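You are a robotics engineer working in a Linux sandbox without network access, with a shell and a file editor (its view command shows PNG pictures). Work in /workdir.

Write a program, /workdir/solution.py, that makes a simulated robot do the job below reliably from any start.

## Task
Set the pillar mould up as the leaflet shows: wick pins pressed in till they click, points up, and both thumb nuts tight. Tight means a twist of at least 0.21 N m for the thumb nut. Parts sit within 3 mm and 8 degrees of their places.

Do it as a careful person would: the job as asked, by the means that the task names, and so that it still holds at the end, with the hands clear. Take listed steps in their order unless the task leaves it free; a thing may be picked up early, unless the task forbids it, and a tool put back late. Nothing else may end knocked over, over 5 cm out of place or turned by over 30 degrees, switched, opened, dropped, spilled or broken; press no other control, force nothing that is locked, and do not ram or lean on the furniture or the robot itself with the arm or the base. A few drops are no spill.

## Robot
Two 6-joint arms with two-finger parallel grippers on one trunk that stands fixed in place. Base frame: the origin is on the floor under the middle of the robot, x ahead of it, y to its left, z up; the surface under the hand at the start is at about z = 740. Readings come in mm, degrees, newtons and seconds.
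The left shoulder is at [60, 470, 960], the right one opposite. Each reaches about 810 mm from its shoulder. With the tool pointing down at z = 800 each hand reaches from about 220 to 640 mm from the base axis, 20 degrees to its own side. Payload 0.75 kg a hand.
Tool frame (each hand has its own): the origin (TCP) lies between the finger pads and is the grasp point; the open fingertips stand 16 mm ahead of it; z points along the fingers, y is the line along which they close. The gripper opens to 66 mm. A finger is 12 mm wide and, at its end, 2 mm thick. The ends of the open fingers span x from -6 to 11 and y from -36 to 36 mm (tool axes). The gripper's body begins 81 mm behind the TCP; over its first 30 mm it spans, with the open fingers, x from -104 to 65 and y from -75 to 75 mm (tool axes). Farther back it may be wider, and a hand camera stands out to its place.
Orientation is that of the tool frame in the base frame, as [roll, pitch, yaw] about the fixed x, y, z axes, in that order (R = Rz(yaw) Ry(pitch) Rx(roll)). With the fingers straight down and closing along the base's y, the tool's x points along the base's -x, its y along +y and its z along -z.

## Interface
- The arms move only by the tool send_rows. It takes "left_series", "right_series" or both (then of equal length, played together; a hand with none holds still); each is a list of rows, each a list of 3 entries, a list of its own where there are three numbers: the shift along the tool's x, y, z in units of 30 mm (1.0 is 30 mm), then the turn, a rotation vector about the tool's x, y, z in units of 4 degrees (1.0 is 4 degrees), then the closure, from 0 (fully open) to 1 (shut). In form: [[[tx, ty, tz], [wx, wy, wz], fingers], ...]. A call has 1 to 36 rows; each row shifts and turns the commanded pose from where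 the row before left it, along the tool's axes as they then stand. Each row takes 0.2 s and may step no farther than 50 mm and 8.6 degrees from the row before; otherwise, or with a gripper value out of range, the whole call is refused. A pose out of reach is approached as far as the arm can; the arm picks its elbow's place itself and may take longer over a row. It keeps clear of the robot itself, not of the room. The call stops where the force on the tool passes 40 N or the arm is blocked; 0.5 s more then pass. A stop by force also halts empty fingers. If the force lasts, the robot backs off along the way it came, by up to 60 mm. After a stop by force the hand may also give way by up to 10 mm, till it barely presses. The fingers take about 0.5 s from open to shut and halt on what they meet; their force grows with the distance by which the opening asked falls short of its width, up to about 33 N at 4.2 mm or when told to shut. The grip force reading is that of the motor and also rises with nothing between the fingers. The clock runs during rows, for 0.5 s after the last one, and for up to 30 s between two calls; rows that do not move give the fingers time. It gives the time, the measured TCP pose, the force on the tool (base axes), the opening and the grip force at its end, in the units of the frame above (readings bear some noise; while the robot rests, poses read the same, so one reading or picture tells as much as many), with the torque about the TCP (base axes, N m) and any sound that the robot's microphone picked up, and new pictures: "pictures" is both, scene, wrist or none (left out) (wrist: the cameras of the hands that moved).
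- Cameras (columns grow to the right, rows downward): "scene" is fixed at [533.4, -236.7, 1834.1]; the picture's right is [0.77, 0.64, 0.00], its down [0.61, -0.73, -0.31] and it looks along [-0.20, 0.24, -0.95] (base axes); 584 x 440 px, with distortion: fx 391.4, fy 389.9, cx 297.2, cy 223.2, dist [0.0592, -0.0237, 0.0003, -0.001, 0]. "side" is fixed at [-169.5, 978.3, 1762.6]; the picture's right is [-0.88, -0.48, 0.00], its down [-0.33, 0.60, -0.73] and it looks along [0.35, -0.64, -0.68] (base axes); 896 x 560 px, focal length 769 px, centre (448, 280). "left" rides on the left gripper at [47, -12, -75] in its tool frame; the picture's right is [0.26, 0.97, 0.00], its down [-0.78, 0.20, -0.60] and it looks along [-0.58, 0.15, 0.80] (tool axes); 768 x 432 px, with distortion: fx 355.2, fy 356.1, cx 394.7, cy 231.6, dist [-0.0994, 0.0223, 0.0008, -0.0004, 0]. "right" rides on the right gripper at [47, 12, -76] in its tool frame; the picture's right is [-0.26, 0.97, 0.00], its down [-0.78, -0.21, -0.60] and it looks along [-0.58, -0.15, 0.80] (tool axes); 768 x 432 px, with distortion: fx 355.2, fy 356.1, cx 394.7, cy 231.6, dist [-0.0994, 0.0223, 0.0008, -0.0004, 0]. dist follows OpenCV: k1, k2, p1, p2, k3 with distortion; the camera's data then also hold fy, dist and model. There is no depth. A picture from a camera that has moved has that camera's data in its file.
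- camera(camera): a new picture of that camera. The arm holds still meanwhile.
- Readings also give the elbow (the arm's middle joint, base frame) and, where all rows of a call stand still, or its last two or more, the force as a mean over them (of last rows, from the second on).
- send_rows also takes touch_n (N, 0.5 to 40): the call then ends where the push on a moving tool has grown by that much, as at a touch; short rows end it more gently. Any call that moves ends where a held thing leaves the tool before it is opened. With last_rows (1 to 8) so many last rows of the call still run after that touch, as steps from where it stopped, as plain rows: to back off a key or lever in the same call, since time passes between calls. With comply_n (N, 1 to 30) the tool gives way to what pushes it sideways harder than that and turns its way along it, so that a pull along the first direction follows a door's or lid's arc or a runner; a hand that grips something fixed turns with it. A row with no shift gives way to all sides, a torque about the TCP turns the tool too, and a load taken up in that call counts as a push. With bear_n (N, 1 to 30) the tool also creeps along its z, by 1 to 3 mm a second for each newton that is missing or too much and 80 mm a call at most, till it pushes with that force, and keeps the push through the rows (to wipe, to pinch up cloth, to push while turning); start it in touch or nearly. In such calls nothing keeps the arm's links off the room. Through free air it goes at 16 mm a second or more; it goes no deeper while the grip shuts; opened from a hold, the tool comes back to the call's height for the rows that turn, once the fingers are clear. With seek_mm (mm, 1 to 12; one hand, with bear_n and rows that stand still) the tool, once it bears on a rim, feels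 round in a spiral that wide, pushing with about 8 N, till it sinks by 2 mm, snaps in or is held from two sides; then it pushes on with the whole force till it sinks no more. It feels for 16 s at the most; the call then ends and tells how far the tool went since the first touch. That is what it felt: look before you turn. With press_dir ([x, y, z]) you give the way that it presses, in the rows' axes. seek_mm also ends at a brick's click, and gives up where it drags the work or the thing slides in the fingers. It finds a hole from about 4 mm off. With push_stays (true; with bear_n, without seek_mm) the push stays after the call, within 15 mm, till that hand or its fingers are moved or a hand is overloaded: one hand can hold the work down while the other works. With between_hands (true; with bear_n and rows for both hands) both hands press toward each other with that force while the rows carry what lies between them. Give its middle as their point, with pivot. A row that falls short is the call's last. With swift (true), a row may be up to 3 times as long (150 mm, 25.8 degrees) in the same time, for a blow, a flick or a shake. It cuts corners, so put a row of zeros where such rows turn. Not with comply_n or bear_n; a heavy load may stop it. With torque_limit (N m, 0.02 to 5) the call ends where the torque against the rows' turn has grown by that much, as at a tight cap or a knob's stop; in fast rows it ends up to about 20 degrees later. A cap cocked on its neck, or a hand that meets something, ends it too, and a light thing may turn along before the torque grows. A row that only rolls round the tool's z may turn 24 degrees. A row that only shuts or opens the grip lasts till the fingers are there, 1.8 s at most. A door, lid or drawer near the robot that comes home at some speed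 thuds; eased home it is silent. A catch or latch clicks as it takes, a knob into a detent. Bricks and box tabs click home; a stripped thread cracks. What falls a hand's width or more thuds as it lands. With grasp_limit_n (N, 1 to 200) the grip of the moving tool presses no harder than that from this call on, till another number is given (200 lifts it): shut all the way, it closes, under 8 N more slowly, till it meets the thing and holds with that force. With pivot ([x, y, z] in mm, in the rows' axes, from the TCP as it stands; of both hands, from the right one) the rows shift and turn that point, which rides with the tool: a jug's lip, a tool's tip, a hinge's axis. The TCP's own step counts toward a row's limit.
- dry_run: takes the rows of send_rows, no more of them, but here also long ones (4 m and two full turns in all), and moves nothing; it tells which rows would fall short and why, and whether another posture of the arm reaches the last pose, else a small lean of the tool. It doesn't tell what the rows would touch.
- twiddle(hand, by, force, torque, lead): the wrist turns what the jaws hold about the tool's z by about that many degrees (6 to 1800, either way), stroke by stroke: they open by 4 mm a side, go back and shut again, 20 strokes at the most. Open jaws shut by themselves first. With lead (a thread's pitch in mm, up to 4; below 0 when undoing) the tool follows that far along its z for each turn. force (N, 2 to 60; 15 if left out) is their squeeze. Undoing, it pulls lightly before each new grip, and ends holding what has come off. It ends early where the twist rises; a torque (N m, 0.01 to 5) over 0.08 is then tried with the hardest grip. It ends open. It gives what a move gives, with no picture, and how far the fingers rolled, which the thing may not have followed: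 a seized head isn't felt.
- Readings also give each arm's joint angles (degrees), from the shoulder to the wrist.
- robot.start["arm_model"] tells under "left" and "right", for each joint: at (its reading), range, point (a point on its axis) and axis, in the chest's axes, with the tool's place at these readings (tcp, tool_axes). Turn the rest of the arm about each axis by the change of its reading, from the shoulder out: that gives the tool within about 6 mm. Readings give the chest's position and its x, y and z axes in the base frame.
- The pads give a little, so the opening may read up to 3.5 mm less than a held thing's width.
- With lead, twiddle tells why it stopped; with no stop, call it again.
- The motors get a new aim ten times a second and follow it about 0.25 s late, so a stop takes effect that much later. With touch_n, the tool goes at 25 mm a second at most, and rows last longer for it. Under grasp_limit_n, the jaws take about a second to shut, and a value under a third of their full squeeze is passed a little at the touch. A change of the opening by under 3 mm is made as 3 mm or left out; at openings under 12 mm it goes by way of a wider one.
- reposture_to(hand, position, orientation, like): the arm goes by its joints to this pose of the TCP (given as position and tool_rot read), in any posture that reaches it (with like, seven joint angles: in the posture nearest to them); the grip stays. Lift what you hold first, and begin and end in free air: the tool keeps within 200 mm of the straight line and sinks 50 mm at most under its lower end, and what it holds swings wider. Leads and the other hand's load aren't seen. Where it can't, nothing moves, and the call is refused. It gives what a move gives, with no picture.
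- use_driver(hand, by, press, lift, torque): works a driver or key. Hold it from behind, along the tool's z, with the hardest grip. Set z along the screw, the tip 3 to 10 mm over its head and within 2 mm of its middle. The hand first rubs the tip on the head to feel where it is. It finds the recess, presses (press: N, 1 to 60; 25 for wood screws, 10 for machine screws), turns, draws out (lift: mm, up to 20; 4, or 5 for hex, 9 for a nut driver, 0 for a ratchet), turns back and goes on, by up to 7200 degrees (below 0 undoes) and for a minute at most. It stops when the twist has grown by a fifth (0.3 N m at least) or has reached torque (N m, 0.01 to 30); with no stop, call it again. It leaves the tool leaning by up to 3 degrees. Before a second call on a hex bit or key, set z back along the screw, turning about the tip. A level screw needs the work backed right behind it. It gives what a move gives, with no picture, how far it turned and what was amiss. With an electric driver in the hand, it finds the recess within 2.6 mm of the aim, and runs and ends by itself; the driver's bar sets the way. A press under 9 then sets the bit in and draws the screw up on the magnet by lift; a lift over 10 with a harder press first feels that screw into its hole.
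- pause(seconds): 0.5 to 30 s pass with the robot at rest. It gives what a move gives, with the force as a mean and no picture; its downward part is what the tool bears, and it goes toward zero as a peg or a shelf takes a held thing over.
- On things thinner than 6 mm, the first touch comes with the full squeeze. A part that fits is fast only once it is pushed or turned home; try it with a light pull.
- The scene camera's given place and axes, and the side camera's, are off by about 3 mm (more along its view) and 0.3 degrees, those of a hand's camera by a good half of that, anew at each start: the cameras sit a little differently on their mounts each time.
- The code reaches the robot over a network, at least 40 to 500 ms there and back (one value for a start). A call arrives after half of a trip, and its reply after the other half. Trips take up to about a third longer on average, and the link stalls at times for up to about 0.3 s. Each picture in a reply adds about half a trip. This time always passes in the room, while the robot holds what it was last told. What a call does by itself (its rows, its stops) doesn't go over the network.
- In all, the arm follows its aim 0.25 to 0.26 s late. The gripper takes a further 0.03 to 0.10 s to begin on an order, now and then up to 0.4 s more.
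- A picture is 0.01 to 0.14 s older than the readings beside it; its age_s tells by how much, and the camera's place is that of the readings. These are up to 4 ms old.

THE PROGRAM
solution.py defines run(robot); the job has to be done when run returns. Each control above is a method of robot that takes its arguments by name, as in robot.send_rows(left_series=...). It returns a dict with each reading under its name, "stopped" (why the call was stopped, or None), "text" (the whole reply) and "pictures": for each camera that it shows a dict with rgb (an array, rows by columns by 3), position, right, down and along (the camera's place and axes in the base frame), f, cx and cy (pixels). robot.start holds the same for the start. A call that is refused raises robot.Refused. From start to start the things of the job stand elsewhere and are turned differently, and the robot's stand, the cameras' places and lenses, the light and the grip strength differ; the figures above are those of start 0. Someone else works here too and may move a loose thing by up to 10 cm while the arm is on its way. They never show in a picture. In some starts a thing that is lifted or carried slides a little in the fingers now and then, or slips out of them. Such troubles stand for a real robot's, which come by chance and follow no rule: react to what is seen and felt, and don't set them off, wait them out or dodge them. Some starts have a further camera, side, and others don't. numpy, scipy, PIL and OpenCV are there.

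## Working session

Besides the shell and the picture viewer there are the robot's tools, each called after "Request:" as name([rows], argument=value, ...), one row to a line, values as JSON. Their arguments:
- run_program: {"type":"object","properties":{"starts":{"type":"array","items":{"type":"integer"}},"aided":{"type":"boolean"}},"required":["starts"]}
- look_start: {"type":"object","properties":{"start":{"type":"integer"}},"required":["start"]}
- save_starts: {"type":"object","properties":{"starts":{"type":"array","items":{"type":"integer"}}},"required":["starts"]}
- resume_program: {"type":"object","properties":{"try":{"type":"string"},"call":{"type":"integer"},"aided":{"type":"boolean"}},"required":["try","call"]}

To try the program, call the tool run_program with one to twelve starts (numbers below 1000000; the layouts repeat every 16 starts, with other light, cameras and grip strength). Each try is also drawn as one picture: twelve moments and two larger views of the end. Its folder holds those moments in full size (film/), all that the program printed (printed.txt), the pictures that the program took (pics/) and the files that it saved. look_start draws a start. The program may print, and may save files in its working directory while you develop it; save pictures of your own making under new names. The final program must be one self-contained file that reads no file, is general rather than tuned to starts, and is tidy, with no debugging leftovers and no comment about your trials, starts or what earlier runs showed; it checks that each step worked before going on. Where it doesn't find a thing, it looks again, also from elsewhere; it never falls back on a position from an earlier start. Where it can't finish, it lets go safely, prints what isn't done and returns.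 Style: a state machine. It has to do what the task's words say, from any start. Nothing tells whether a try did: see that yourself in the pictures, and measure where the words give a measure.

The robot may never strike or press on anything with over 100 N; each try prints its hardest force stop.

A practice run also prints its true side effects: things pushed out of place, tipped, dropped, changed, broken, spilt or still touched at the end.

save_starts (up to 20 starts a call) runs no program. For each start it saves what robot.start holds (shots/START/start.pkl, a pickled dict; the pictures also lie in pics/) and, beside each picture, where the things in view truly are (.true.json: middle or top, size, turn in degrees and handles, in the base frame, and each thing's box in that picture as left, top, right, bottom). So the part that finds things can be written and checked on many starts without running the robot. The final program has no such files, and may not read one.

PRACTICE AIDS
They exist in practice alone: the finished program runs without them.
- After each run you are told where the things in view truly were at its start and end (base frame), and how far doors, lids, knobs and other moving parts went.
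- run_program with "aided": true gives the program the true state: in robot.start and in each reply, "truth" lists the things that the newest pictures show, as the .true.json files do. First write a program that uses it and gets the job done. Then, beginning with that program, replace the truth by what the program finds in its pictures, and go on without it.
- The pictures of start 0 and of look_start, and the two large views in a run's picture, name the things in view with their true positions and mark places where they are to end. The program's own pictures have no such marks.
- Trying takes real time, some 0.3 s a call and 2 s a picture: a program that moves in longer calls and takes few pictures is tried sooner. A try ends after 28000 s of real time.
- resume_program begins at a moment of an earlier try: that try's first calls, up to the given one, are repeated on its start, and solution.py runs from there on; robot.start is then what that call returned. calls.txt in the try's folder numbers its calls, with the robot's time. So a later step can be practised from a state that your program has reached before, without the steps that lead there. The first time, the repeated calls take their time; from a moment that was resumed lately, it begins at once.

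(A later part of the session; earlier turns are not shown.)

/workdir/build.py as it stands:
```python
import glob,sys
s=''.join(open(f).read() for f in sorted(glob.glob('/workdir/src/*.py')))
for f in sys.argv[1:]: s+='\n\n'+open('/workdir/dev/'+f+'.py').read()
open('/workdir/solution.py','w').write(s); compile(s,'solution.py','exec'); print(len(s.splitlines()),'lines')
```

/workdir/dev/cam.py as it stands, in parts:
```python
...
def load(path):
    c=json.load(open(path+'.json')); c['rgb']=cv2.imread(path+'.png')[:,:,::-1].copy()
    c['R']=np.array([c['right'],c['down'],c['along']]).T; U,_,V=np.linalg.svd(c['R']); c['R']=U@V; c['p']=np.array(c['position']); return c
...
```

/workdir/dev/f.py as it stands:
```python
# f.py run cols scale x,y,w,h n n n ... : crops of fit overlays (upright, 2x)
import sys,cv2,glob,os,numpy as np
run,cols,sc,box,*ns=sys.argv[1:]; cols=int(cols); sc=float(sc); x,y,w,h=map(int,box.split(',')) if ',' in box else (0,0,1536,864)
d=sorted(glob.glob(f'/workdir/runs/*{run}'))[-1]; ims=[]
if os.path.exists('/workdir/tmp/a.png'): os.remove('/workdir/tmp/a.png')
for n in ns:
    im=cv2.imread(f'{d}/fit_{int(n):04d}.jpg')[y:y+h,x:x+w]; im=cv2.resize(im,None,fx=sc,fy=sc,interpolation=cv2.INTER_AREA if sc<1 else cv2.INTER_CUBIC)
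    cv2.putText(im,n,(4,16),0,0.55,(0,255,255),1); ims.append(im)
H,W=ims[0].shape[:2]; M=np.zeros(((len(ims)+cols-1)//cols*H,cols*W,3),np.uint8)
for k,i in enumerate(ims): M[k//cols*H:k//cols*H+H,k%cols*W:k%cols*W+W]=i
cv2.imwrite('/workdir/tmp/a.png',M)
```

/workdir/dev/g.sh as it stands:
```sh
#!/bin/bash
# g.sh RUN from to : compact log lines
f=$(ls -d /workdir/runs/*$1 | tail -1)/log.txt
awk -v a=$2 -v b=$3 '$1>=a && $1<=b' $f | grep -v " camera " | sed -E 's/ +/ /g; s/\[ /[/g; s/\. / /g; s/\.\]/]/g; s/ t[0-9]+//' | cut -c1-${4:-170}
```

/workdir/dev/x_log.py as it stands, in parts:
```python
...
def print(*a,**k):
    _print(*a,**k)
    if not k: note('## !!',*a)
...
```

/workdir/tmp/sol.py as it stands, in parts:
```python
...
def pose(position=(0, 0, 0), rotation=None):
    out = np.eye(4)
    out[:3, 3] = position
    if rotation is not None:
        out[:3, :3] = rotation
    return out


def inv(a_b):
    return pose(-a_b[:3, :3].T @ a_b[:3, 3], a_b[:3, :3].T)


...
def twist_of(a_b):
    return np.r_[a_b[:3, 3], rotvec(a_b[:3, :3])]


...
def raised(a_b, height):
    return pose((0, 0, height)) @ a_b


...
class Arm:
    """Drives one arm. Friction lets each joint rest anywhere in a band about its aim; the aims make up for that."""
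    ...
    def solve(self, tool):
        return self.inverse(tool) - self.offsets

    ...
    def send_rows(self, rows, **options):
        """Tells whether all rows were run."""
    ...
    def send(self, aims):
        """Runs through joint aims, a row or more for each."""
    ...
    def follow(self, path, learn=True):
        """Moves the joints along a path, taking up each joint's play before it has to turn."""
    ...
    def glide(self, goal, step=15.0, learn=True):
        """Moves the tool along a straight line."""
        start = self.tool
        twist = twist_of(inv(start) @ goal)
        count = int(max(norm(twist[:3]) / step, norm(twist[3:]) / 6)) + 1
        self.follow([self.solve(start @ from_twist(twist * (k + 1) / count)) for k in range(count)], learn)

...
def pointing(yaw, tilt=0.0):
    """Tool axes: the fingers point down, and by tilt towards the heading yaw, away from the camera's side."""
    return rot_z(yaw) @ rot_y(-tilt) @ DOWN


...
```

```bash
cd /workdir && cat > dev/x_couple.py <<'E'
np.set_printoptions(suppress=True,linewidth=200,precision=2,sign=' ',floatmode='fixed')
def run(robot):
    import pickle
    a=Arm(robot,'right'); out=open('log.txt','w'); rec=[]
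    g=pose((371,-135,950),pointing(70)); a.follow(list(np.linspace(a.joints,a.solve(g),8))); a.glide(raised(g,-50),6)
    def go(tag,d,n):
        j0,a0=a.joints.copy(),a.aim.copy(); a.send(list(np.linspace(a0,a0+d,n+1)[1:])+[a0+d]*2); print(tag,n,d,'got',a.joints-j0,'aim-j',a.aim-a.joints,file=out,flush=True); rec.append((tag,n,d,a.aim.copy(),a.joints.copy()))
    E=np.eye(6)
    go('still',0*E[0],1); go('still',0*E[0],1); go('still',0*E[0],10)
    go('centre',-0.4*E[2]+0.3*E[4],3)
    for n in (1,8):
        for s in (-1,1,-1,1,-1,1): go('j2',s*1.5*E[1],n)
    for k in (0,2,3,4):
        for s in (1,1,1,1,1,-1,-1,-1,-1,-1,-1,-1,1,1): go('j%d'%(k+1),s*0.25*E[k],1)
    pickle.dump(rec,open('rec.pkl','wb'))
E
python3 build.py x_couple
```

```text
1729 lines
```

Request:
run_program(starts=[10], aided=true)

```text
start 10: the program ran to its end; ended at 106 s after 74 calls; force stops 0; side effects: none; picture: runs/026_start10/film.png
truly, at the start (base frame, mm): mould base middle [510.0, 24.0, 809.0], turned -111.0 degrees; square mould tube middle [621.0, 367.0, 782.0], turned 70.0 degrees; round mould tube middle [342.0, 195.0, 782.0], turned -104.0 degrees; hexagonal mould tube middle [371.0, -118.0, 782.0], turned 14.0 degrees; bridge bar middle [520.0, -312.0, 771.0], turned -87.0 degrees; washer middle [431.0, -235.0, 764.0], turned -87.0 degrees; washer middle [433.0, -289.0, 764.0], turned -87.0 degrees; wick pin middle [491.0, 371.0, 803.0], turned -124.0 degrees; wick pin middle [463.0, 329.0, 803.0], turned -124.0 degrees; wick pin middle [435.0, 288.0, 803.0], turned -124.0 degrees; thumb nut middle [436.0, -343.0, 770.0], turned -87.0 degrees; thumb nut middle [438.0, -397.0, 770.0], turned -87.0 degrees; parts board middle [475.0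, -314.0, 753.0], turned -87.0 degrees; pin block middle [465.0, 329.0, 757.0], turned -124.0 degrees
truly, at the end (base frame, mm): mould base middle [510.0, 24.0, 809.0], turned -111.0 degrees; square mould tube middle [621.0, 367.0, 782.0], turned 70.0 degrees; round mould tube middle [342.0, 195.0, 782.0], turned -104.0 degrees; hexagonal mould tube middle [371.0, -118.0, 782.0], turned 14.0 degrees; bridge bar middle [520.0, -312.0, 771.0], turned -87.0 degrees; washer middle [431.0, -235.0, 764.0], turned -87.0 degrees; washer middle [433.0, -289.0, 764.0], turned -87.0 degrees; wick pin middle [491.0, 371.0, 803.0], turned -124.0 degrees; wick pin middle [463.0, 329.0, 803.0], turned -124.0 degrees; wick pin middle [435.0, 288.0, 803.0], turned -124.0 degrees; thumb nut middle [436.0, -343.0, 770.0], turned -87.0 degrees; thumb nut middle [438.0, -397.0, 770.0], turned -87.0 degrees; parts board middle [475.0, -314.0, 753.0], turned -87.0 degrees; pin block middle [465.0, 329.0, 757.0], turned -124.0 degrees; leaflet middle [772.0, 42.0, 873.0], turned -102.0 degrees
```

```bash
cd /workdir && cat runs/026*/log.txt | sed -E 's/ 0\.00//g; s/0\./\./g' | cut -c1-140
```

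```text
still 1 [     ] got [-.02  .01  .09  -.10  .08] aim-j [-.18  .93 -.01 -.04 -.03 -.58]
still 1 [     ] got [-.02 -.04  .10 -.00 -.06 -.02] aim-j [-.16  .97 -.11 -.04  .04 -.57]
still 10 [     ] got [-.07  .14 -.02  .05  .01 -.69] aim-j [-.09  .83 -.09 -.10  .02  .12]
centre 3 [  -.40   .30 ] got [-.07  .01  .02 -.00 -.03 -.07] aim-j [-.02  .82 -.52 -.10  .36  .19]
j2 1 [-.00 -1.50 -.00 -.00 -.00 -.00] got [ -.01 -.01 -.00  .02 ] aim-j [-.02 -.67 -.51 -.10  .34  .19]
j2 1 [  1.50    ] got [  .01  .01  -.02 -.00] aim-j [-.02  .82 -.52 -.10  .36  .19]
j2 1 [-.00 -1.50 -.00 -.00 -.00 -.00] got [-.01 -.03  .01  .04 -.07 -.03] aim-j [-.01 -.65 -.53 -.14  .43  .22]
j2 1 [  1.50    ] got [ .04  .20 -.10  .06  .03  .02] aim-j [-.05  .65 -.43 -.19  .39  .20]
j2 1 [-.00 -1.50 -.00 -.00 -.00 -.00] got [ -.00 -.08 -.10  .04  .04] aim-j [-.05 -.84 -.35 -.10  .35  .16]
j2 1 [  1.50    ] got [ .02  .02 -.05   .03  .02] aim-j [-.07  .64 -.30 -.10  .32  .14]
j2 8 [-.00 -1.50 -.00 -.00 -.00 -.00] got [-.04 -.04 -.36  .05  .54 -.06] aim-j [-.03 -.82  .06 -.15 -.21  .20]
j2 8 [  1.50    ] got [-.00   .01 -.11 -.28  .14] aim-j [-.03  .67  .05 -.04  .07  .06]
j2 8 [-.00 -1.50 -.00 -.00 -.00 -.00] got [ .01 -.03 -.02  .06  .18 -.01] aim-j [-.03 -.80  .07 -.10 -.11  .08]
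j2 8 [  1.50    ] got [-.00 -.02  .06  .04 -.13 -.02] aim-j [-.03  .72  .01 -.14  .02  .09]
j2 8 [-.00 -1.50 -.00 -.00 -.00 -.00] got [-.02  .06 -.16  .06  .23 -.04] aim-j [-.01 -.84  .17 -.19 -.21  .14]
j2 8 [  1.50    ] got [-.01  .02  .30  .04 -.41 -.02] aim-j [-.00  .65 -.13 -.24  .19  .16]
j1 1 [ .25     ] got [ .01  .01 -.02   .01  .01] aim-j [ .24  .63 -.11 -.24  .19  .15]
j1 1 [ .25     ] got [ .34  .16 -.07 -.17  .28 ] aim-j [ .15  .48 -.04 -.07 -.09  .15]
j1 1 [ .25     ] got [ .14  .03 -.06   .04  .14] aim-j [ .26  .45  .03 -.07 -.13  .01]
j1 1 [ .25     ] got [ .29  -.03 -.06 -.11  .11] aim-j [ .22  .45  .05 -.01 -.02 -.10]
j1 1 [ .25     ] got [ .27  .06  .02  -.08  .07] aim-j [ .21  .39  .03 -.01  .06 -.16]
j1 1 [-.25 -.00 -.00 -.00 -.00 -.00] got [-.00  .04 -.02 -.00 -.02 -.10] aim-j [-.04  .35  .05 -.01  .08 -.06]
j1 1 [-.25 -.00 -.00 -.00 -.00 -.00] got [-.08 -.04  .07 -.00 -.03 -.08] aim-j [-.21  .39 -.02 -.01  .10  .02]
j1 1 [-.25 -.00 -.00 -.00 -.00 -.00] got [-.47 -.00  .01  .10  .04 -.10] aim-j [  .39 -.02 -.11  .07  .12]
j1 1 [-.25 -.00 -.00 -.00 -.00 -.00] got [-.20  .03 -.04 -.00  .02 -.20] aim-j [-.05  .37  .02 -.11  .05  .32]
j1 1 [-.25 -.00 -.00 -.00 -.00 -.00] got [-.12  .01  .05 -.05 -.19  .20] aim-j [-.17  .36 -.03 -.05  .24  .12]
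j1 1 [-.25 -.00 -.00 -.00 -.00 -.00] got [-.41  .04 -.03  .15  .16 -.06] aim-j [-.02  .32 -.00 -.21  .08  .18]
j1 1 [-.25 -.00 -.00 -.00 -.00 -.00] got [-.06 -.01  .05 -.06 -.18  .06] aim-j [-.21  .33 -.06 -.15  .26  .12]
j1 1 [ .25     ] got [ .01  .03 -.01 -.04  .07  .32] aim-j [ .03  .29 -.04 -.11  .19 -.20]
j1 1 [ .25     ] got [ .01   .04 -.00 -.04 -.19] aim-j [ .27  .29 -.08 -.11  .23 -.01]
j3 1 [   .25   ] got [ .03 -.02  .17  .05 -.02 -.28] aim-j [ .24  .31 -.00 -.16  .25  .27]
j3 1 [   .25   ] got [ .09 -.02  .10 -.14 -.02  .24] aim-j [ .15  .33  .15 -.02  .27  .03]
j3 1 [   .25   ] got [ .01  .04  .29  .03  .12 -.00] aim-j [ .14  .29  .11 -.05  .16  .03]
j3 1 [   .25   ] got [ .04 -.03  .11  -.08  .04] aim-j [ .10  .32  .25 -.05  .24 -.00]
j3 1 [   .25   ] got [-.02  .03  .33 -.03 -.05  .09] aim-j [ .12  .29  .17 -.02  .28 -.10]
j3 1 [-.00 -.00 -.25 -.00 -.00 -.00] got [ .01  .06 -.07  .01  .24 ] aim-j [ .12  .23 -.01 -.04  .05 -.10]
j3 1 [-.00 -.00 -.25 -.00 -.00 -.00] got [ .01 -.03    .02  .01] aim-j [ .11  .26 -.26 -.04  .02 -.11]
j3 1 [-.00 -.00 -.25 -.00 -.00 -.00] got [ .01  .01 -.25  .03 -.07 -.00] aim-j [ .10  .25 -.26 -.07  .10 -.11]
j3 1 [-.00 -.00 -.25 -.00 -.00 -.00] got [ .04 -.04 -.03 -.06 -.07  .06] aim-j [ .06  .28 -.48 -.01  .17 -.16]
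j3 1 [-.00 -.00 -.25 -.00 -.00 -.00] got [-.02  .02 -.66  .08  .45 -.06] aim-j [ .08  .26 -.08 -.10 -.28 -.11]
j3 1 [-.00 -.00 -.25 -.00 -.00 -.00] got [ .01  .02 -.12 -.01 -.12  .01] aim-j [ .07  .24 -.21 -.08 -.16 -.12]
j3 1 [-.00 -.00 -.25 -.00 -.00 -.00] got [  .01 -.18 -.01 -.05  .01] aim-j [ .07  .23 -.28 -.07 -.11 -.13]
j3 1 [   .25   ] got [ .01  .03 -.07   .04  .01] aim-j [ .06  .20  .04 -.07 -.15 -.14]
j3 1 [   .25   ] got [ -.02  .05  -.03  .10] aim-j [ .06  .22  .24 -.07 -.12 -.24]
j4 1 [    .25  ] got [ -.01  .08  .04 -.16 -.02] aim-j [ .06  .23  .16  .14  .04 -.22]
j4 1 [    .25  ] got [ .03  -.05  .48  .02 -.04] aim-j [ .03  .22  .21 -.09  .03 -.18]
j4 1 [    .25  ] got [-.01  .08 -.11  .06  .16 -.03] aim-j [ .04  .15  .32  .10 -.13 -.15]
j4 1 [    .25  ] got [ -.02  .05  -.03 ] aim-j [ .04  .17  .27  .35 -.10 -.15]
j4 1 [    .25  ] got [  .01  .01  .58 -.01 -.11] aim-j [ .04  .15  .26  .03 -.09 -.04]
j4 1 [-.00 -.00 -.00 -.25 -.00 -.00] got [-.01 -.01  .02 -.00 -.01 -.01] aim-j [ .05  .17  .24 -.22 -.08 -.03]
j4 1 [-.00 -.00 -.00 -.25 -.00 -.00] got [ .03  .02  .03 -.48 -.02  .20] aim-j [ .02  .15  .21  -.06 -.23]
j4 1 [-.00 -.00 -.00 -.25 -.00 -.00] got [ -.02  .05  -.03 ] aim-j [ .02  .17  .16 -.25 -.03 -.23]
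j4 1 [-.00 -.00 -.00 -.25 -.00 -.00] got [-.01 -.00  -.38  .07 -.07] aim-j [ .03  .17  .16 -.12 -.10 -.16]
j4 1 [-.00 -.00 -.00 -.25 -.00 -.00] got [ .01 -.01  .02 -.00 -.01 -.09] aim-j [ .02  .18  .14 -.36 -.09 -.07]
j4 1 [-.00 -.00 -.00 -.25 -.00 -.00] got [-.01 -.01  .03 -.00 -.02 -.21] aim-j [ .03  .19  .11 -.61 -.07  .14]
j4 1 [-.00 -.00 -.00 -.25 -.00 -.00] got [ .01  .01 -.02 -.42  .16  .17] aim-j [ .02  .17  .13 -.44 -.23 -.03]
j4 1 [    .25  ] got [ .01 -.01  .03  -.02  .01] aim-j [ .01  .18  .10 -.19 -.21 -.04]
j4 1 [    .25  ] got [  .01  .01 -.00 -.02 ] aim-j [ .01  .17  .09  .06 -.19 -.04]
j5 1 [     .25 ] got [ .01 -.01  .03  -.02  .01] aim-j [-.00  .18  .06  .06  .08 -.05]
j5 1 [     .25 ] got [ .02  .03 -.00  .01  .20  .01] aim-j [-.02  .15  .07  .05  .13 -.06]
j5 1 [     .25 ] got [-.05  .01 -.02  .10  .05 -.08] aim-j [ .03  .14  .09 -.05  .33  .02]
j5 1 [     .25 ] got [ .02 -.04  .01  .01  .25  .02] aim-j [ .01  .18  .07 -.06  .33 ]
j5 1 [     .25 ] got [-.02  .01  .01  .10  .02 -.06] aim-j [ .03  .17  .06 -.16  .56  .06]
j5 1 [-.00 -.00 -.00 -.00 -.25 -.00] got [ .03  .06 -.07 -.08  .20  .06] aim-j [  .11  .14 -.08  .11 -.00]
j5 1 [-.00 -.00 -.00 -.00 -.25 -.00] got [     ] aim-j [  .11  .14 -.08 -.14 -.00]
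j5 1 [-.00 -.00 -.00 -.00 -.25 -.00] got [ .01  .03 -.07   .04  .01] aim-j [-.01  .08  .21 -.08 -.43 -.01]
j5 1 [-.00 -.00 -.00 -.00 -.25 -.00] got [ .02  .01  -.02 -.46  .13] aim-j [-.03  .08  .20 -.05 -.22 -.14]
j5 1 [-.00 -.00 -.00 -.00 -.25 -.00] got [-.01  .02 -.01 -.00 -.01 -.01] aim-j [-.02  .06  .22 -.05 -.47 -.13]
j5 1 [-.00 -.00 -.00 -.00 -.25 -.00] got [-.04  .04 -.04  .11 -.49 -.09] aim-j [ .03  .02  .26 -.17 -.23 -.04]
j5 1 [-.00 -.00 -.00 -.00 -.25 -.00] got [ .02   .02 -.06 -.15  .04] aim-j [  .02  .24 -.11 -.32 -.08]
j5 1 [     .25 ] got [-.00  .04 -.02  -.02 -.00] aim-j [ .01 -.02  .27 -.11 -.06 -.08]
j5 1 [     .25 ] got [-.02 -.06  .20  .06 -.01 -.04] aim-j [ .02  .04  .06 -.17  .20 -.04]
```

```bash
cd /workdir && cat > dev/x_couple.py <<'E'
np.set_printoptions(suppress=True,linewidth=200,precision=2,sign=' ',floatmode='fixed')
def run(robot):
    a=Arm(robot,'right'); out=open('log.txt','w')
    def go(row,n):
        t0=a.tool; a.send_rows([[row[:3],row[3:],0]]*n+[[[0,0,0],[0,0,0],0]]); print(row,n,'want',np.array(row)*n*[30,30,30,4,4,4],'got',twist_of(inv(t0)@a.tool),file=out,flush=True)
    go([0,0.1,0,0,0,0],3)
    for v in (0.004,0.006,0.014,0.016,0.024,0.026): go([0,v,0,0,0,0],35)
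    go([0,0,0,0,0,0.3],3)
    for v in (0.004,0.004,0.006,0.006,0.014,0.016,0.024,0.026): go([0,0,0,0,0,v],35)
    for k in range(8): go([0,0,0,0,0,0],35)
    for k in range(8): go([0,0,0,0,0,0],1)
E
python3 build.py x_couple
```

```text
1725 lines
```

Request:
run_program(starts=[10], aided=true)

```text
start 10: the program ran to its end; ended at 184 s after 32 calls; force stops 0; side effects: none; picture: runs/027_start10/film.png
truly, at the start (base frame, mm): mould base middle [510.0, 24.0, 809.0], turned -111.0 degrees; square mould tube middle [621.0, 367.0, 782.0], turned 70.0 degrees; round mould tube middle [342.0, 195.0, 782.0], turned -104.0 degrees; hexagonal mould tube middle [371.0, -118.0, 782.0], turned 14.0 degrees; bridge bar middle [520.0, -312.0, 771.0], turned -87.0 degrees; washer middle [431.0, -235.0, 764.0], turned -87.0 degrees; washer middle [433.0, -289.0, 764.0], turned -87.0 degrees; wick pin middle [491.0, 371.0, 803.0], turned -124.0 degrees; wick pin middle [463.0, 329.0, 803.0], turned -124.0 degrees; wick pin middle [435.0, 288.0, 803.0], turned -124.0 degrees; thumb nut middle [436.0, -343.0, 770.0], turned -87.0 degrees; thumb nut middle [438.0, -397.0, 770.0], turned -87.0 degrees; parts board middle [475.0, -314.0, 753.0], turned -87.0 degrees; pin block middle [465.0, 329.0, 757.0], turned -124.0 degrees
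truly, at the end (base frame, mm): mould base middle [510.0, 24.0, 809.0], turned -111.0 degrees; square mould tube middle [621.0, 367.0, 782.0], turned 70.0 degrees; round mould tube middle [342.0, 195.0, 782.0], turned -104.0 degrees; hexagonal mould tube middle [371.0, -118.0, 782.0], turned 14.0 degrees; bridge bar middle [520.0, -312.0, 771.0], turned -87.0 degrees; washer middle [431.0, -235.0, 764.0], turned -87.0 degrees; washer middle [433.0, -289.0, 764.0], turned -87.0 degrees; wick pin middle [491.0, 371.0, 803.0], turned -124.0 degrees; wick pin middle [463.0, 329.0, 803.0], turned -124.0 degrees; wick pin middle [435.0, 288.0, 803.0], turned -124.0 degrees; thumb nut middle [436.0, -343.0, 770.0], turned -87.0 degrees; thumb nut middle [438.0, -397.0, 770.0], turned -87.0 degrees; parts board middle [475.0, -314.0, 753.0], turned -87.0 degrees; pin block middle [465.0, 329.0, 757.0], turned -124.0 degrees
```

```bash
cd /workdir && cat runs/027*/log.txt | sed -E 's/ 0\.00//g; s/ 0\./ \./g; s/0, //g' | cut -c1-140
```

```text
[.1, 0] 3 want [  9.00    ] got [ .62  7.17 -3.06 -0.30 -0.30  .10]
[0,4, 0] 35 want [  4.20    ] got [-0.79  2.80 -0.71  .10 -0.00 -0.10]
[0,6, 0] 35 want [  6.30    ] got [  8.10 -0.24   -0.00]
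[.014, 0] 35 want [   14.70        ] got [-0.30 12.60  .63  .10   .10]
[.016, 0] 35 want [   16.80        ] got [-0.57 18.39 -0.93 -0.10 -0.10 -0.10]
[.024, 0] 35 want [   25.20        ] got [ .30 24.21  1.17  .20  .10 -0.00]
[.026, 0] 35 want [   27.30        ] got [ .20 28.50 -0.45 -0.10 -0.10 ]
[.3] 3 want [      3.60] got [-0.70  1.12  2.29   .02  3.50]
[0,4] 35 want [      .56] got [ .42  .26 -1.90  .10  .10  .50]
[0,4] 35 want [      .56] got [ .10  .24  5.10  .20  .11  .80]
[0,6] 35 want [      .84] got [-0.08  .21 -0.20 -0.10 -0.09  .70]
[0,6] 35 want [      .84] got [ .84 -0.69 -0.69  .20  .21  .60]
[.014] 35 want [      1.96] got [-0.37  .23 -0.81 -0.01 -0.07  2.20]
[.016] 35 want [      2.24] got [ .21  .07 -0.10 -0.01  .03  2.30]
[.024] 35 want [      3.36] got [-0.48  .71  .39 -0.11 -0.16  3.30]
[.026] 35 want [      3.64] got [ .15 -0.23  1.40  .10  .04  3.30]
[0] 35 want [ 0  0  0  0  0  0] got [-0.57 -0.14 -0.30    .10]
[0] 35 want [ 0  0  0  0  0  0] got [-0.22 -0.04    ]
[0] 35 want [ 0  0  0  0  0  0] got [-0.15 -0.16  -0.00  .10  .10]
[0] 35 want [ 0  0  0  0  0  0] got [-0.10  .03  .10  .10 -0.00 -0.00]
[0] 35 want [ 0  0  0  0  0  0] got [-0.13 -0.07    ]
[0] 35 want [ 0  0  0  0  0  0] got [-0.00   .10 -0.00 -0.00 -0.00]
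[0] 35 want [ 0  0  0  0  0  0] got [-0.03 -0.10  -0.00  ]
[0] 35 want [ 0  0  0  0  0  0] got [-0.00   .10   -0.00]
[0] 1 want [ 0  0  0  0  0  0] got [     ]
[0] 1 want [ 0  0  0  0  0  0] got [     ]
[0] 1 want [ 0  0  0  0  0  0] got [     ]
[0] 1 want [ 0  0  0  0  0  0] got [     ]
[0] 1 want [ 0  0  0  0  0  0] got [     ]
[0] 1 want [ 0  0  0  0  0  0] got [     ]
[0] 1 want [ 0  0  0  0  0  0] got [     ]
[0] 1 want [ 0  0  0  0  0  0] got [     ]
```

```bash
cd /workdir && cat > dev/x_couple.py <<'E'
np.set_printoptions(suppress=True,linewidth=200,precision=2,sign=' ',floatmode='fixed')
def run(robot):
    import pickle
    a=Arm(robot,'right'); out=open('log.txt','w'); rec=[]; rng=np.random.default_rng(1)
    g=pose((371,-135,980),pointing(70)); a.follow(list(np.linspace(a.joints,a.solve(g),8))); a.glide(raised(g,-50),6)
    def go(tag,d,n,still=1):
        j0,a0=a.joints.copy(),a.aim.copy(); a.send(list(np.linspace(a0,a0+d,n+1)[1:])+[a0+d]*still); rec.append((tag,n,d,a.aim.copy(),j0,a.joints.copy()))
    E=np.eye(6)
    go('centre',-0.2*E[2]+0.2*E[4],3)
    for n in (1,3,8):
        for s in (-1,1)*12: go('swing',s*3.0*E[1],n)
    go('centre',-1.0*E[1],1)
    for n in (1,3,8):
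        for s in (-1,1)*10: go('tiny',s*0.02*n*E[5],n)
    for n in (1,3):
        for s in ((-1,)*9+(1,)*9)*2: go('steps',s*0.6*E[1],n)
    pickle.dump(rec,open('rec.pkl','wb'))
E
python3 build.py x_couple
```

```text
1731 lines
```

Request:
run_program(starts=[10], aided=true)

```text
start 10: the program ran to its end; ended at 314 s after 208 calls; force stops 0; side effects: none; picture: runs/028_start10/film.png
truly, at the start (base frame, mm): mould base middle [510.0, 24.0, 809.0], turned -111.0 degrees; square mould tube middle [621.0, 367.0, 782.0], turned 70.0 degrees; round mould tube middle [342.0, 195.0, 782.0], turned -104.0 degrees; hexagonal mould tube middle [371.0, -118.0, 782.0], turned 14.0 degrees; bridge bar middle [520.0, -312.0, 771.0], turned -87.0 degrees; washer middle [431.0, -235.0, 764.0], turned -87.0 degrees; washer middle [433.0, -289.0, 764.0], turned -87.0 degrees; wick pin middle [491.0, 371.0, 803.0], turned -124.0 degrees; wick pin middle [463.0, 329.0, 803.0], turned -124.0 degrees; wick pin middle [435.0, 288.0, 803.0], turned -124.0 degrees; thumb nut middle [436.0, -343.0, 770.0], turned -87.0 degrees; thumb nut middle [438.0, -397.0, 770.0], turned -87.0 degrees; parts board middle [475.0, -314.0, 753.0], turned -87.0 degrees; pin block middle [465.0, 329.0, 757.0], turned -124.0 degrees
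truly, at the end (base frame, mm): mould base middle [510.0, 24.0, 809.0], turned -111.0 degrees; square mould tube middle [621.0, 367.0, 782.0], turned 70.0 degrees; round mould tube middle [342.0, 195.0, 782.0], turned -104.0 degrees; hexagonal mould tube middle [371.0, -118.0, 782.0], turned 14.0 degrees; bridge bar middle [520.0, -312.0, 771.0], turned -87.0 degrees; washer middle [431.0, -235.0, 764.0], turned -87.0 degrees; washer middle [433.0, -289.0, 764.0], turned -87.0 degrees; wick pin middle [491.0, 371.0, 803.0], turned -124.0 degrees; wick pin middle [463.0, 329.0, 803.0], turned -124.0 degrees; wick pin middle [435.0, 288.0, 803.0], turned -124.0 degrees; thumb nut middle [436.0, -343.0, 770.0], turned -87.0 degrees; thumb nut middle [438.0, -397.0, 770.0], turned -87.0 degrees; parts board middle [475.0, -314.0, 753.0], turned -87.0 degrees; pin block middle [465.0, 329.0, 757.0], turned -124.0 degrees; leaflet middle [772.0, 42.0, 873.0], turned -102.0 degrees
```

```bash
cd /workdir && cat > dev/t.py <<'E'
import pickle,glob,numpy as np,itertools
np.set_printoptions(suppress=True,linewidth=220,precision=2,sign=' ',floatmode='fixed')
R=pickle.load(open(sorted(glob.glob('/workdir/runs/*/rec.pkl'))[-1],'rb'))
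for (tag,n),g in itertools.groupby(R,lambda r:r[:2]):
    g=list(g)
    if len(g)<3: continue
    D=np.array([r[5]-r[4] for r in g]); s=np.sign([r[2].sum() for r in g]); L=np.array([r[3]-r[5] for r in g])
    print(tag,n,'mean*s',(D*s[:,None]).mean(0),'sd',(D*s[:,None]).std(0),'aim-j sd',L.std(0))
    print('    j5',*(L[:,4]*100).round().astype(int)); print('    j3',*(L[:,2]*100).round().astype(int))
E
python3 dev/t.py
```

```text
swing 1 mean*s [-0.01  0.66  0.07 -0.00 -0.08 -0.03] sd [ 0.05  0.27  0.21  0.08  0.16  0.10] aim-j sd [ 0.10  1.21  0.29  0.05  0.17  0.25]
    j5 -36 25 18 54 27 23 19 17 23 18 19 24 16 9 12 -3 -14 -7 -3 27 18 30 18 16
    j3 20 -23 -27 -87 -81 -47 -27 -23 -28 -19 -20 -25 -20 -12 -17 12 32 28 29 -15 -14 -37 -27 -35
swing 3 mean*s [-0.01  0.64  0.11  0.01 -0.15  0.01] sd [ 0.03  0.22  0.10  0.09  0.11  0.08] aim-j sd [ 0.04  1.18  0.20  0.07  0.13  0.11]
    j5 -4 -6 -28 -21 -34 -20 -29 1 -22 18 -12 -5 -13 -4 -28 -18 -39 -27 -21 2 -29 -15 -26 -26
    j3 -31 -25 2 11 13 9 18 -1 17 -17 7 3 8 3 25 22 38 27 44 29 34 32 46 38
swing 8 mean*s [-0.00  0.53  0.12  0.03 -0.30  0.02] sd [ 0.03  0.19  0.11  0.05  0.11  0.12] aim-j sd [ 0.02  1.25  0.22  0.04  0.18  0.11]
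    j5 -37 -21 -41 -5 -43 -7 -53 -20 -49 -13 -34 -19 -39 -20 -45 -18 -70 -37 -63 -22 -47 -7 -56 -26
    j3 44 39 43 25 33 38 66 50 70 56 68 68 72 59 74 69 121 96 92 75 89 81 89 82
tiny 1 mean*s [ 0.00  0.00 -0.01 -0.01  0.02  0.00] sd [ 0.01  0.02  0.04  0.01  0.04  0.02] aim-j sd [ 0.02  0.03  0.09  0.02  0.08  0.03]
    j5 -49 -54 -52 -57 -59 -59 -62 -62 -63 -75 -72 -72 -72 -74 -74 -74 -62 -65 -67 -70
    j3 81 87 93 99 103 103 106 106 108 113 113 113 113 114 114 114 106 112 113 118
tiny 3 mean*s [ 0.00  0.00  0.00  0.00 -0.00 -0.00] sd [ 0.02  0.01  0.02  0.03  0.01  0.02] aim-j sd [ 0.02  0.01  0.03  0.03  0.02  0.04]
    j5 -72 -72 -73 -73 -73 -72 -70 -70 -72 -74 -76 -76 -76 -73 -73 -74 -73 -75 -77 -77
    j3 121 121 124 124 123 121 118 118 119 122 126 126 126 125 125 122 120 125 126 126
tiny 8 mean*s [ 0.00 -0.00  0.00 -0.01  0.00  0.01] sd [ 0.01  0.03  0.04  0.03  0.05  0.02] aim-j sd [ 0.01  0.03  0.04  0.03  0.04  0.08]
    j5 -78 -76 -79 -84 -84 -84 -82 -82 -83 -87 -88 -77 -78 -78 -73 -88 -84 -83 -81 -74
    j3 127 128 129 129 129 129 125 125 128 132 136 130 134 134 128 136 132 130 127 116
steps 1 mean*s [-0.01  0.37  0.01  0.01 -0.01 -0.03] sd [ 0.04  0.34  0.07  0.06  0.14  0.14] aim-j sd [ 0.05  1.03  0.07  0.07  0.15  0.20]
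    j5 -61 -30 -35 -50 -40 -42 -24 -31 -51 -37 -38 -36 -42 -41 -29 -40 -39 -51 -52 -73 -65 -62 -70 -53 -54 -90 -65 -59 -41 -44 -36 -42 -22 -25 -28 -28
    j3 115 116 120 126 122 120 109 105 123 111 110 106 110 116 107 113 118 112 114 129 126 121 130 118 112 125 117 119 115 110 107 114 103 106 105 110
steps 3 mean*s [-0.01  0.35  0.01  0.02 -0.02 -0.02] sd [ 0.03  0.31  0.08  0.06  0.17  0.06] aim-j sd [ 0.07  1.02  0.12  0.07  0.14  0.15]
    j5 -64 -78 -70 -55 -59 -68 -54 -59 -34 -26 -52 -41 -82 -34 -48 -53 -43 -34 -61 -51 -56 -43 -53 -58 -72 -68 -68 -41 -38 -49 -38 -45 -31 -35 -38 -37
    j3 138 151 148 134 137 134 123 126 107 107 111 106 115 109 117 116 115 108 119 115 118 115 122 131 132 137 138 127 125 123 117 117 110 107 111 114
```

```bash
cd /workdir && grep -H "## enter" runs/02[45]*/log.txt | grep True | sed -E 's/runs.0(2.)_start([0-9]+).*enter /\1.\2 /; s/True tilt//; s/ +/ /g' | sort -k2,3 | grep -v tube | tr '\n' ';'; python3 -c "
import json,glob
for t in json.load(open(glob.glob('/workdir/shots/0/pics/*scene.true.json')[0]))[:14]: print({k:v for k,v in t.items() if k in('name','size','centre','middle','top')})" 2>&1 | sort -u | cut -c1-120
```

```text
24.2 bridge bar 1 [ -0.64 0.26 -33.51];24.9 bridge bar 5 [ -1.53 0.05 -33.87];25.10 bridge bar 1 [ 1.39 -0.25 -34.84];25.5 bridge bar 5 [ 0.89 -0.2 -30.69];25.8 bridge bar 1 [ 0.11 0.68 -32.63];24.2 thumb nut 30 [ 0.05 -0.11 -12.27];24.2 thumb nut 4 [ 0.04 -0.09 -13.68];24.9 thumb nut 3 [ -0.04 0.02 -14.31];25.10 thumb nut 13 [ 0.88 1.88 -13.33];25.10 thumb nut 30 [ -0.73 0.22 -14.24];25.5 thumb nut 1 [ -0. 0.27 -12.35];25.5 thumb nut 38 [ 0.01 -0.22 -12.4 ];25.8 thumb nut 0 [ 0.12 0.31 -14.39];25.8 thumb nut 26 [ -1.04 0.22 -10.88];25.8 washer 0 [ 0. -0.84 -22.24];24.2 washer 1 [ -0.86 0.11 -22.25];24.9 washer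 10 [ 0.17 0.34 -21.37];25.10 washer 15 [ 0.5 -0.67 -19.89];25.5 washer 2 [ 1.41 -0.28 -22.83];25.8 washer 25 [ 0.61 0.19 -19.11];24.2 washer 29 [ -1.53 0.6 -22.51];25.10 washer 31 [ -0. -0.6 -20.24];24.9 washer 35 [ -2.1 1. -20.46];25.5 washer 36 [ 2.71 -1.65 -19.9 ];24.2 wick pin 1 [ 3.92 -0.08 -10.62];24.2 wick pin 1 [-0.02 0.42 -9.52];24.2 wick pin 4 [ -0.32 -1.3 -10.35];24.9 wick pin 0 [ 0.66 0.09 -9.94];24.9 wick pin 0 [-2.63 -0.16 -9.77];24.9 wick pin 4 [-0.51 -2.23 -9.59];25.1 wick pin 5 [ -1.02 0.47 -10.55];25.1 wick pin 8 [ -0.19 0.18 -10.52];25.1 wick pin 9 [ 2.69 0.27 -11.4 ];25.10 wick pin 0 [ 0.31 -0.77 -9.14];25.10 wick pin 1 [ 0.53 0.39 -9.43];25.10 wick pin 1 [-0.65 -0.41 -9.23];25.5 wick pin 0 [ -0.46 0.12 -10.21];25.5 wick pin 1 [ -1.73 -1.18 -10.21];25.5 wick pin 1 [ 1.4 -0.15 -10.46];25.8 wick pin 1 [ -3.8 0.09 -10.1 ];25.8 wick pin 1 [ 0.98 -0.86 -9.28];25.8 wick pin 1 [-0.86 0.59 -9.92];             ~~~~~~~~~~~~~~~~~~~~~~~~~~~~~~~~~~~~~~~~~~~~~~~~~~~~~~~~~~~~~~~~~~~~~~~^^^^^
    for t in json.load(open(glob.glob('/workdir/shots/0/pics/*scene.true.json')[0]))[:14]: print({k:v for k,v in t.items
  File "<string>", line 3, in <module>
KeyError: slice(None, 14, None)
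Traceback (most recent call last):
```

```bash
cd /workdir && python3 -c "
import json,glob
d=json.load(open(glob.glob('/workdir/shots/0/pics/*scene.true.json')[0])); print(d.keys())
for t in [v for v in d.values() if isinstance(v,list)][0]: print({k:v for k,v in t.items() if k in('name','size','centre','middle','top')})" 2>&1 | sort -u | cut -c1-120; dev/g.sh 025_start5 511 520 100; dev/g.sh 025_start5 556 568 100;  python3 dev/f.py 025_start5 4 0.8 520,380,460,484 $(ls runs/025_start5 | grep -E "fit_0(458|47|511|519|54|55|565|594|644)" | sed 's/fit_0*//; s/.jpg//' | tail -8)
```

```text
dict_keys(['time_s', 'things'])
{'name': 'bridge bar', 'centre': [421.0, -274.0, 771.0], 'size': [276.0, 22.0, 10.0]}
{'name': 'hexagonal mould tube', 'centre': [295.0, 298.0, 782.0], 'size': [47.0, 54.0, 85.0]}
{'name': 'leaflet', 'centre': [657.0, 67.0, 873.0], 'size': [420.0, 193.0, 265.0]}
{'name': 'mould base', 'centre': [379.0, 114.0, 809.0], 'size': [290.0, 90.0, 139.0]}
{'name': 'parts board', 'centre': [379.0, -258.0, 753.0], 'size': [220.0, 150.0, 27.0]}
{'name': 'pin block', 'centre': [508.0, 329.0, 757.0], 'size': [160.0, 50.0, 34.0]}
{'name': 'round mould tube', 'centre': [298.0, 496.0, 782.0], 'size': [49.0, 49.0, 85.0]}
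{'name': 'square mould tube', 'centre': [425.0, 449.0, 782.0], 'size': [43.0, 43.0, 85.0]}
{'name': 'thumb nut', 'centre': [312.0, -318.0, 770.0], 'size': [30.0, 30.0, 16.0]}
{'name': 'thumb nut', 'centre': [332.0, -268.0, 770.0], 'size': [30.0, 30.0, 16.0]}
{'name': 'washer', 'centre': [352.0, -218.0, 764.0], 'size': [22.0, 22.0, 4.0]}
{'name': 'washer', 'centre': [372.0, -167.0, 764.0], 'size': [22.0, 22.0, 4.0]}
{'name': 'wick pin', 'centre': [504.0, 279.0, 803.0], 'size': [4.0, 4.0, 110.0]}
{'name': 'wick pin', 'centre': [506.0, 328.0, 803.0], 'size': [4.0, 4.0, 110.0]}
{'name': 'wick pin', 'centre': [509.0, 378.0, 803.0], 'size': [4.0, 4.0, 110.0]}
511 hold washer 0.92 66 slid [0 -0 -0] [-0 0.1 0 ]
511 fit bridge bar 1.00 95 d [-0.2 -0.6 -0 -0 -0 -0.3]
512 glide<enter<fit r [400.9 115.8 906.7] F [15 24 -1] T 0.07 w 20.3 33 
513 nudge<line_up<enter r [400.4 115.1 907.3] F [15 23 -1] T 0.08 w 20.3 32 
514 enter<fit<fit r [399.4 115.2 899 ] F [3 4 4] T 0.05 w 20.3 32 
515 nudge<line_up<enter r [399.4 114.6 898.4] F [-8 -12 -2] T -0.05 w 20.3 32 
516 enter<fit<fit r [399.5 114.5 891.9] F [-13 -21 -0] T -0.05 w 20.3 32 
517 glide<enter<fit r [399.4 114.8 884.4] F [3 2 5] T 0.13 w 20.3 32 
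518 glide<enter<fit r [399.7 115 875.3] F [-1 -4 8] T 0.11 w 20.3 32 
519 hold washer 0.97 34 slid [0 0 0.1] [0 -0.1 -0 ]
519 ## enter washer False tilt 36 [-1.25 -0.25 -17.26]
520 glide<fit<fit r [399 114 913] F [1 1 -6] T -0.1 w 20.3 32 
556 nudge<line_up<enter r [399.7 114.6 888 ] F [-9 -13 1] T -0.07 w 20.3 33 
557 nudge<line_up<enter r [399.7 114.6 888 ] F [-8 -12 0] T -0.04 w 20.3 33 
558 nudge<line_up<enter r [399.7 114.5 887.7] F [-6 -6 2] T -0.01 w 20.3 32 
559 nudge<line_up<enter r [399.7 114.5 887.6] F [-8 -10 0] T -0.08 w 20.3 33 
560 nudge<line_up<enter r [399.8 114.6 886.2] F [3 7 4] T 0.05 w 20.3 33 
561 nudge<line_up<enter r [399.9 114.6 885.1] F [5 10 3] T 0.07 w 20.3 33 
562 enter<fit<fit r [399.8 114.1 886.4] F [-10 -13 0] T -0.01 w 20.3 32 
563 glide<enter<fit r [399.9 113.9 885.2] F [13 22 -2] T 0.05 w 20.3 33 
564 glide<enter<fit r [398.7 113 872.8] F [-8 -13 5] T 0.11 w 20.3 32 
565 hold washer 0.94 45 slid [0.1 0 -0 ] [0 -0.2 -0 ]
565 ## enter washer True tilt 36 [2.71 -1.65 -19.9 ]
566 press<let_go<fit r [399 113 872.8] F [13 20 0] T 0.04 w 20.3 32 
567 grip<let_go<fit r [399.6 113.9 873.3] F [6 10 1] T 0.05 w 32.5 0 
568 glide<let_go<fit r [399 111.5 907.3] F [-1 0 -7] T -0.03 w 32.5 0 
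568 ## choose PICK right thumb nut tilt 0 -122.0
```

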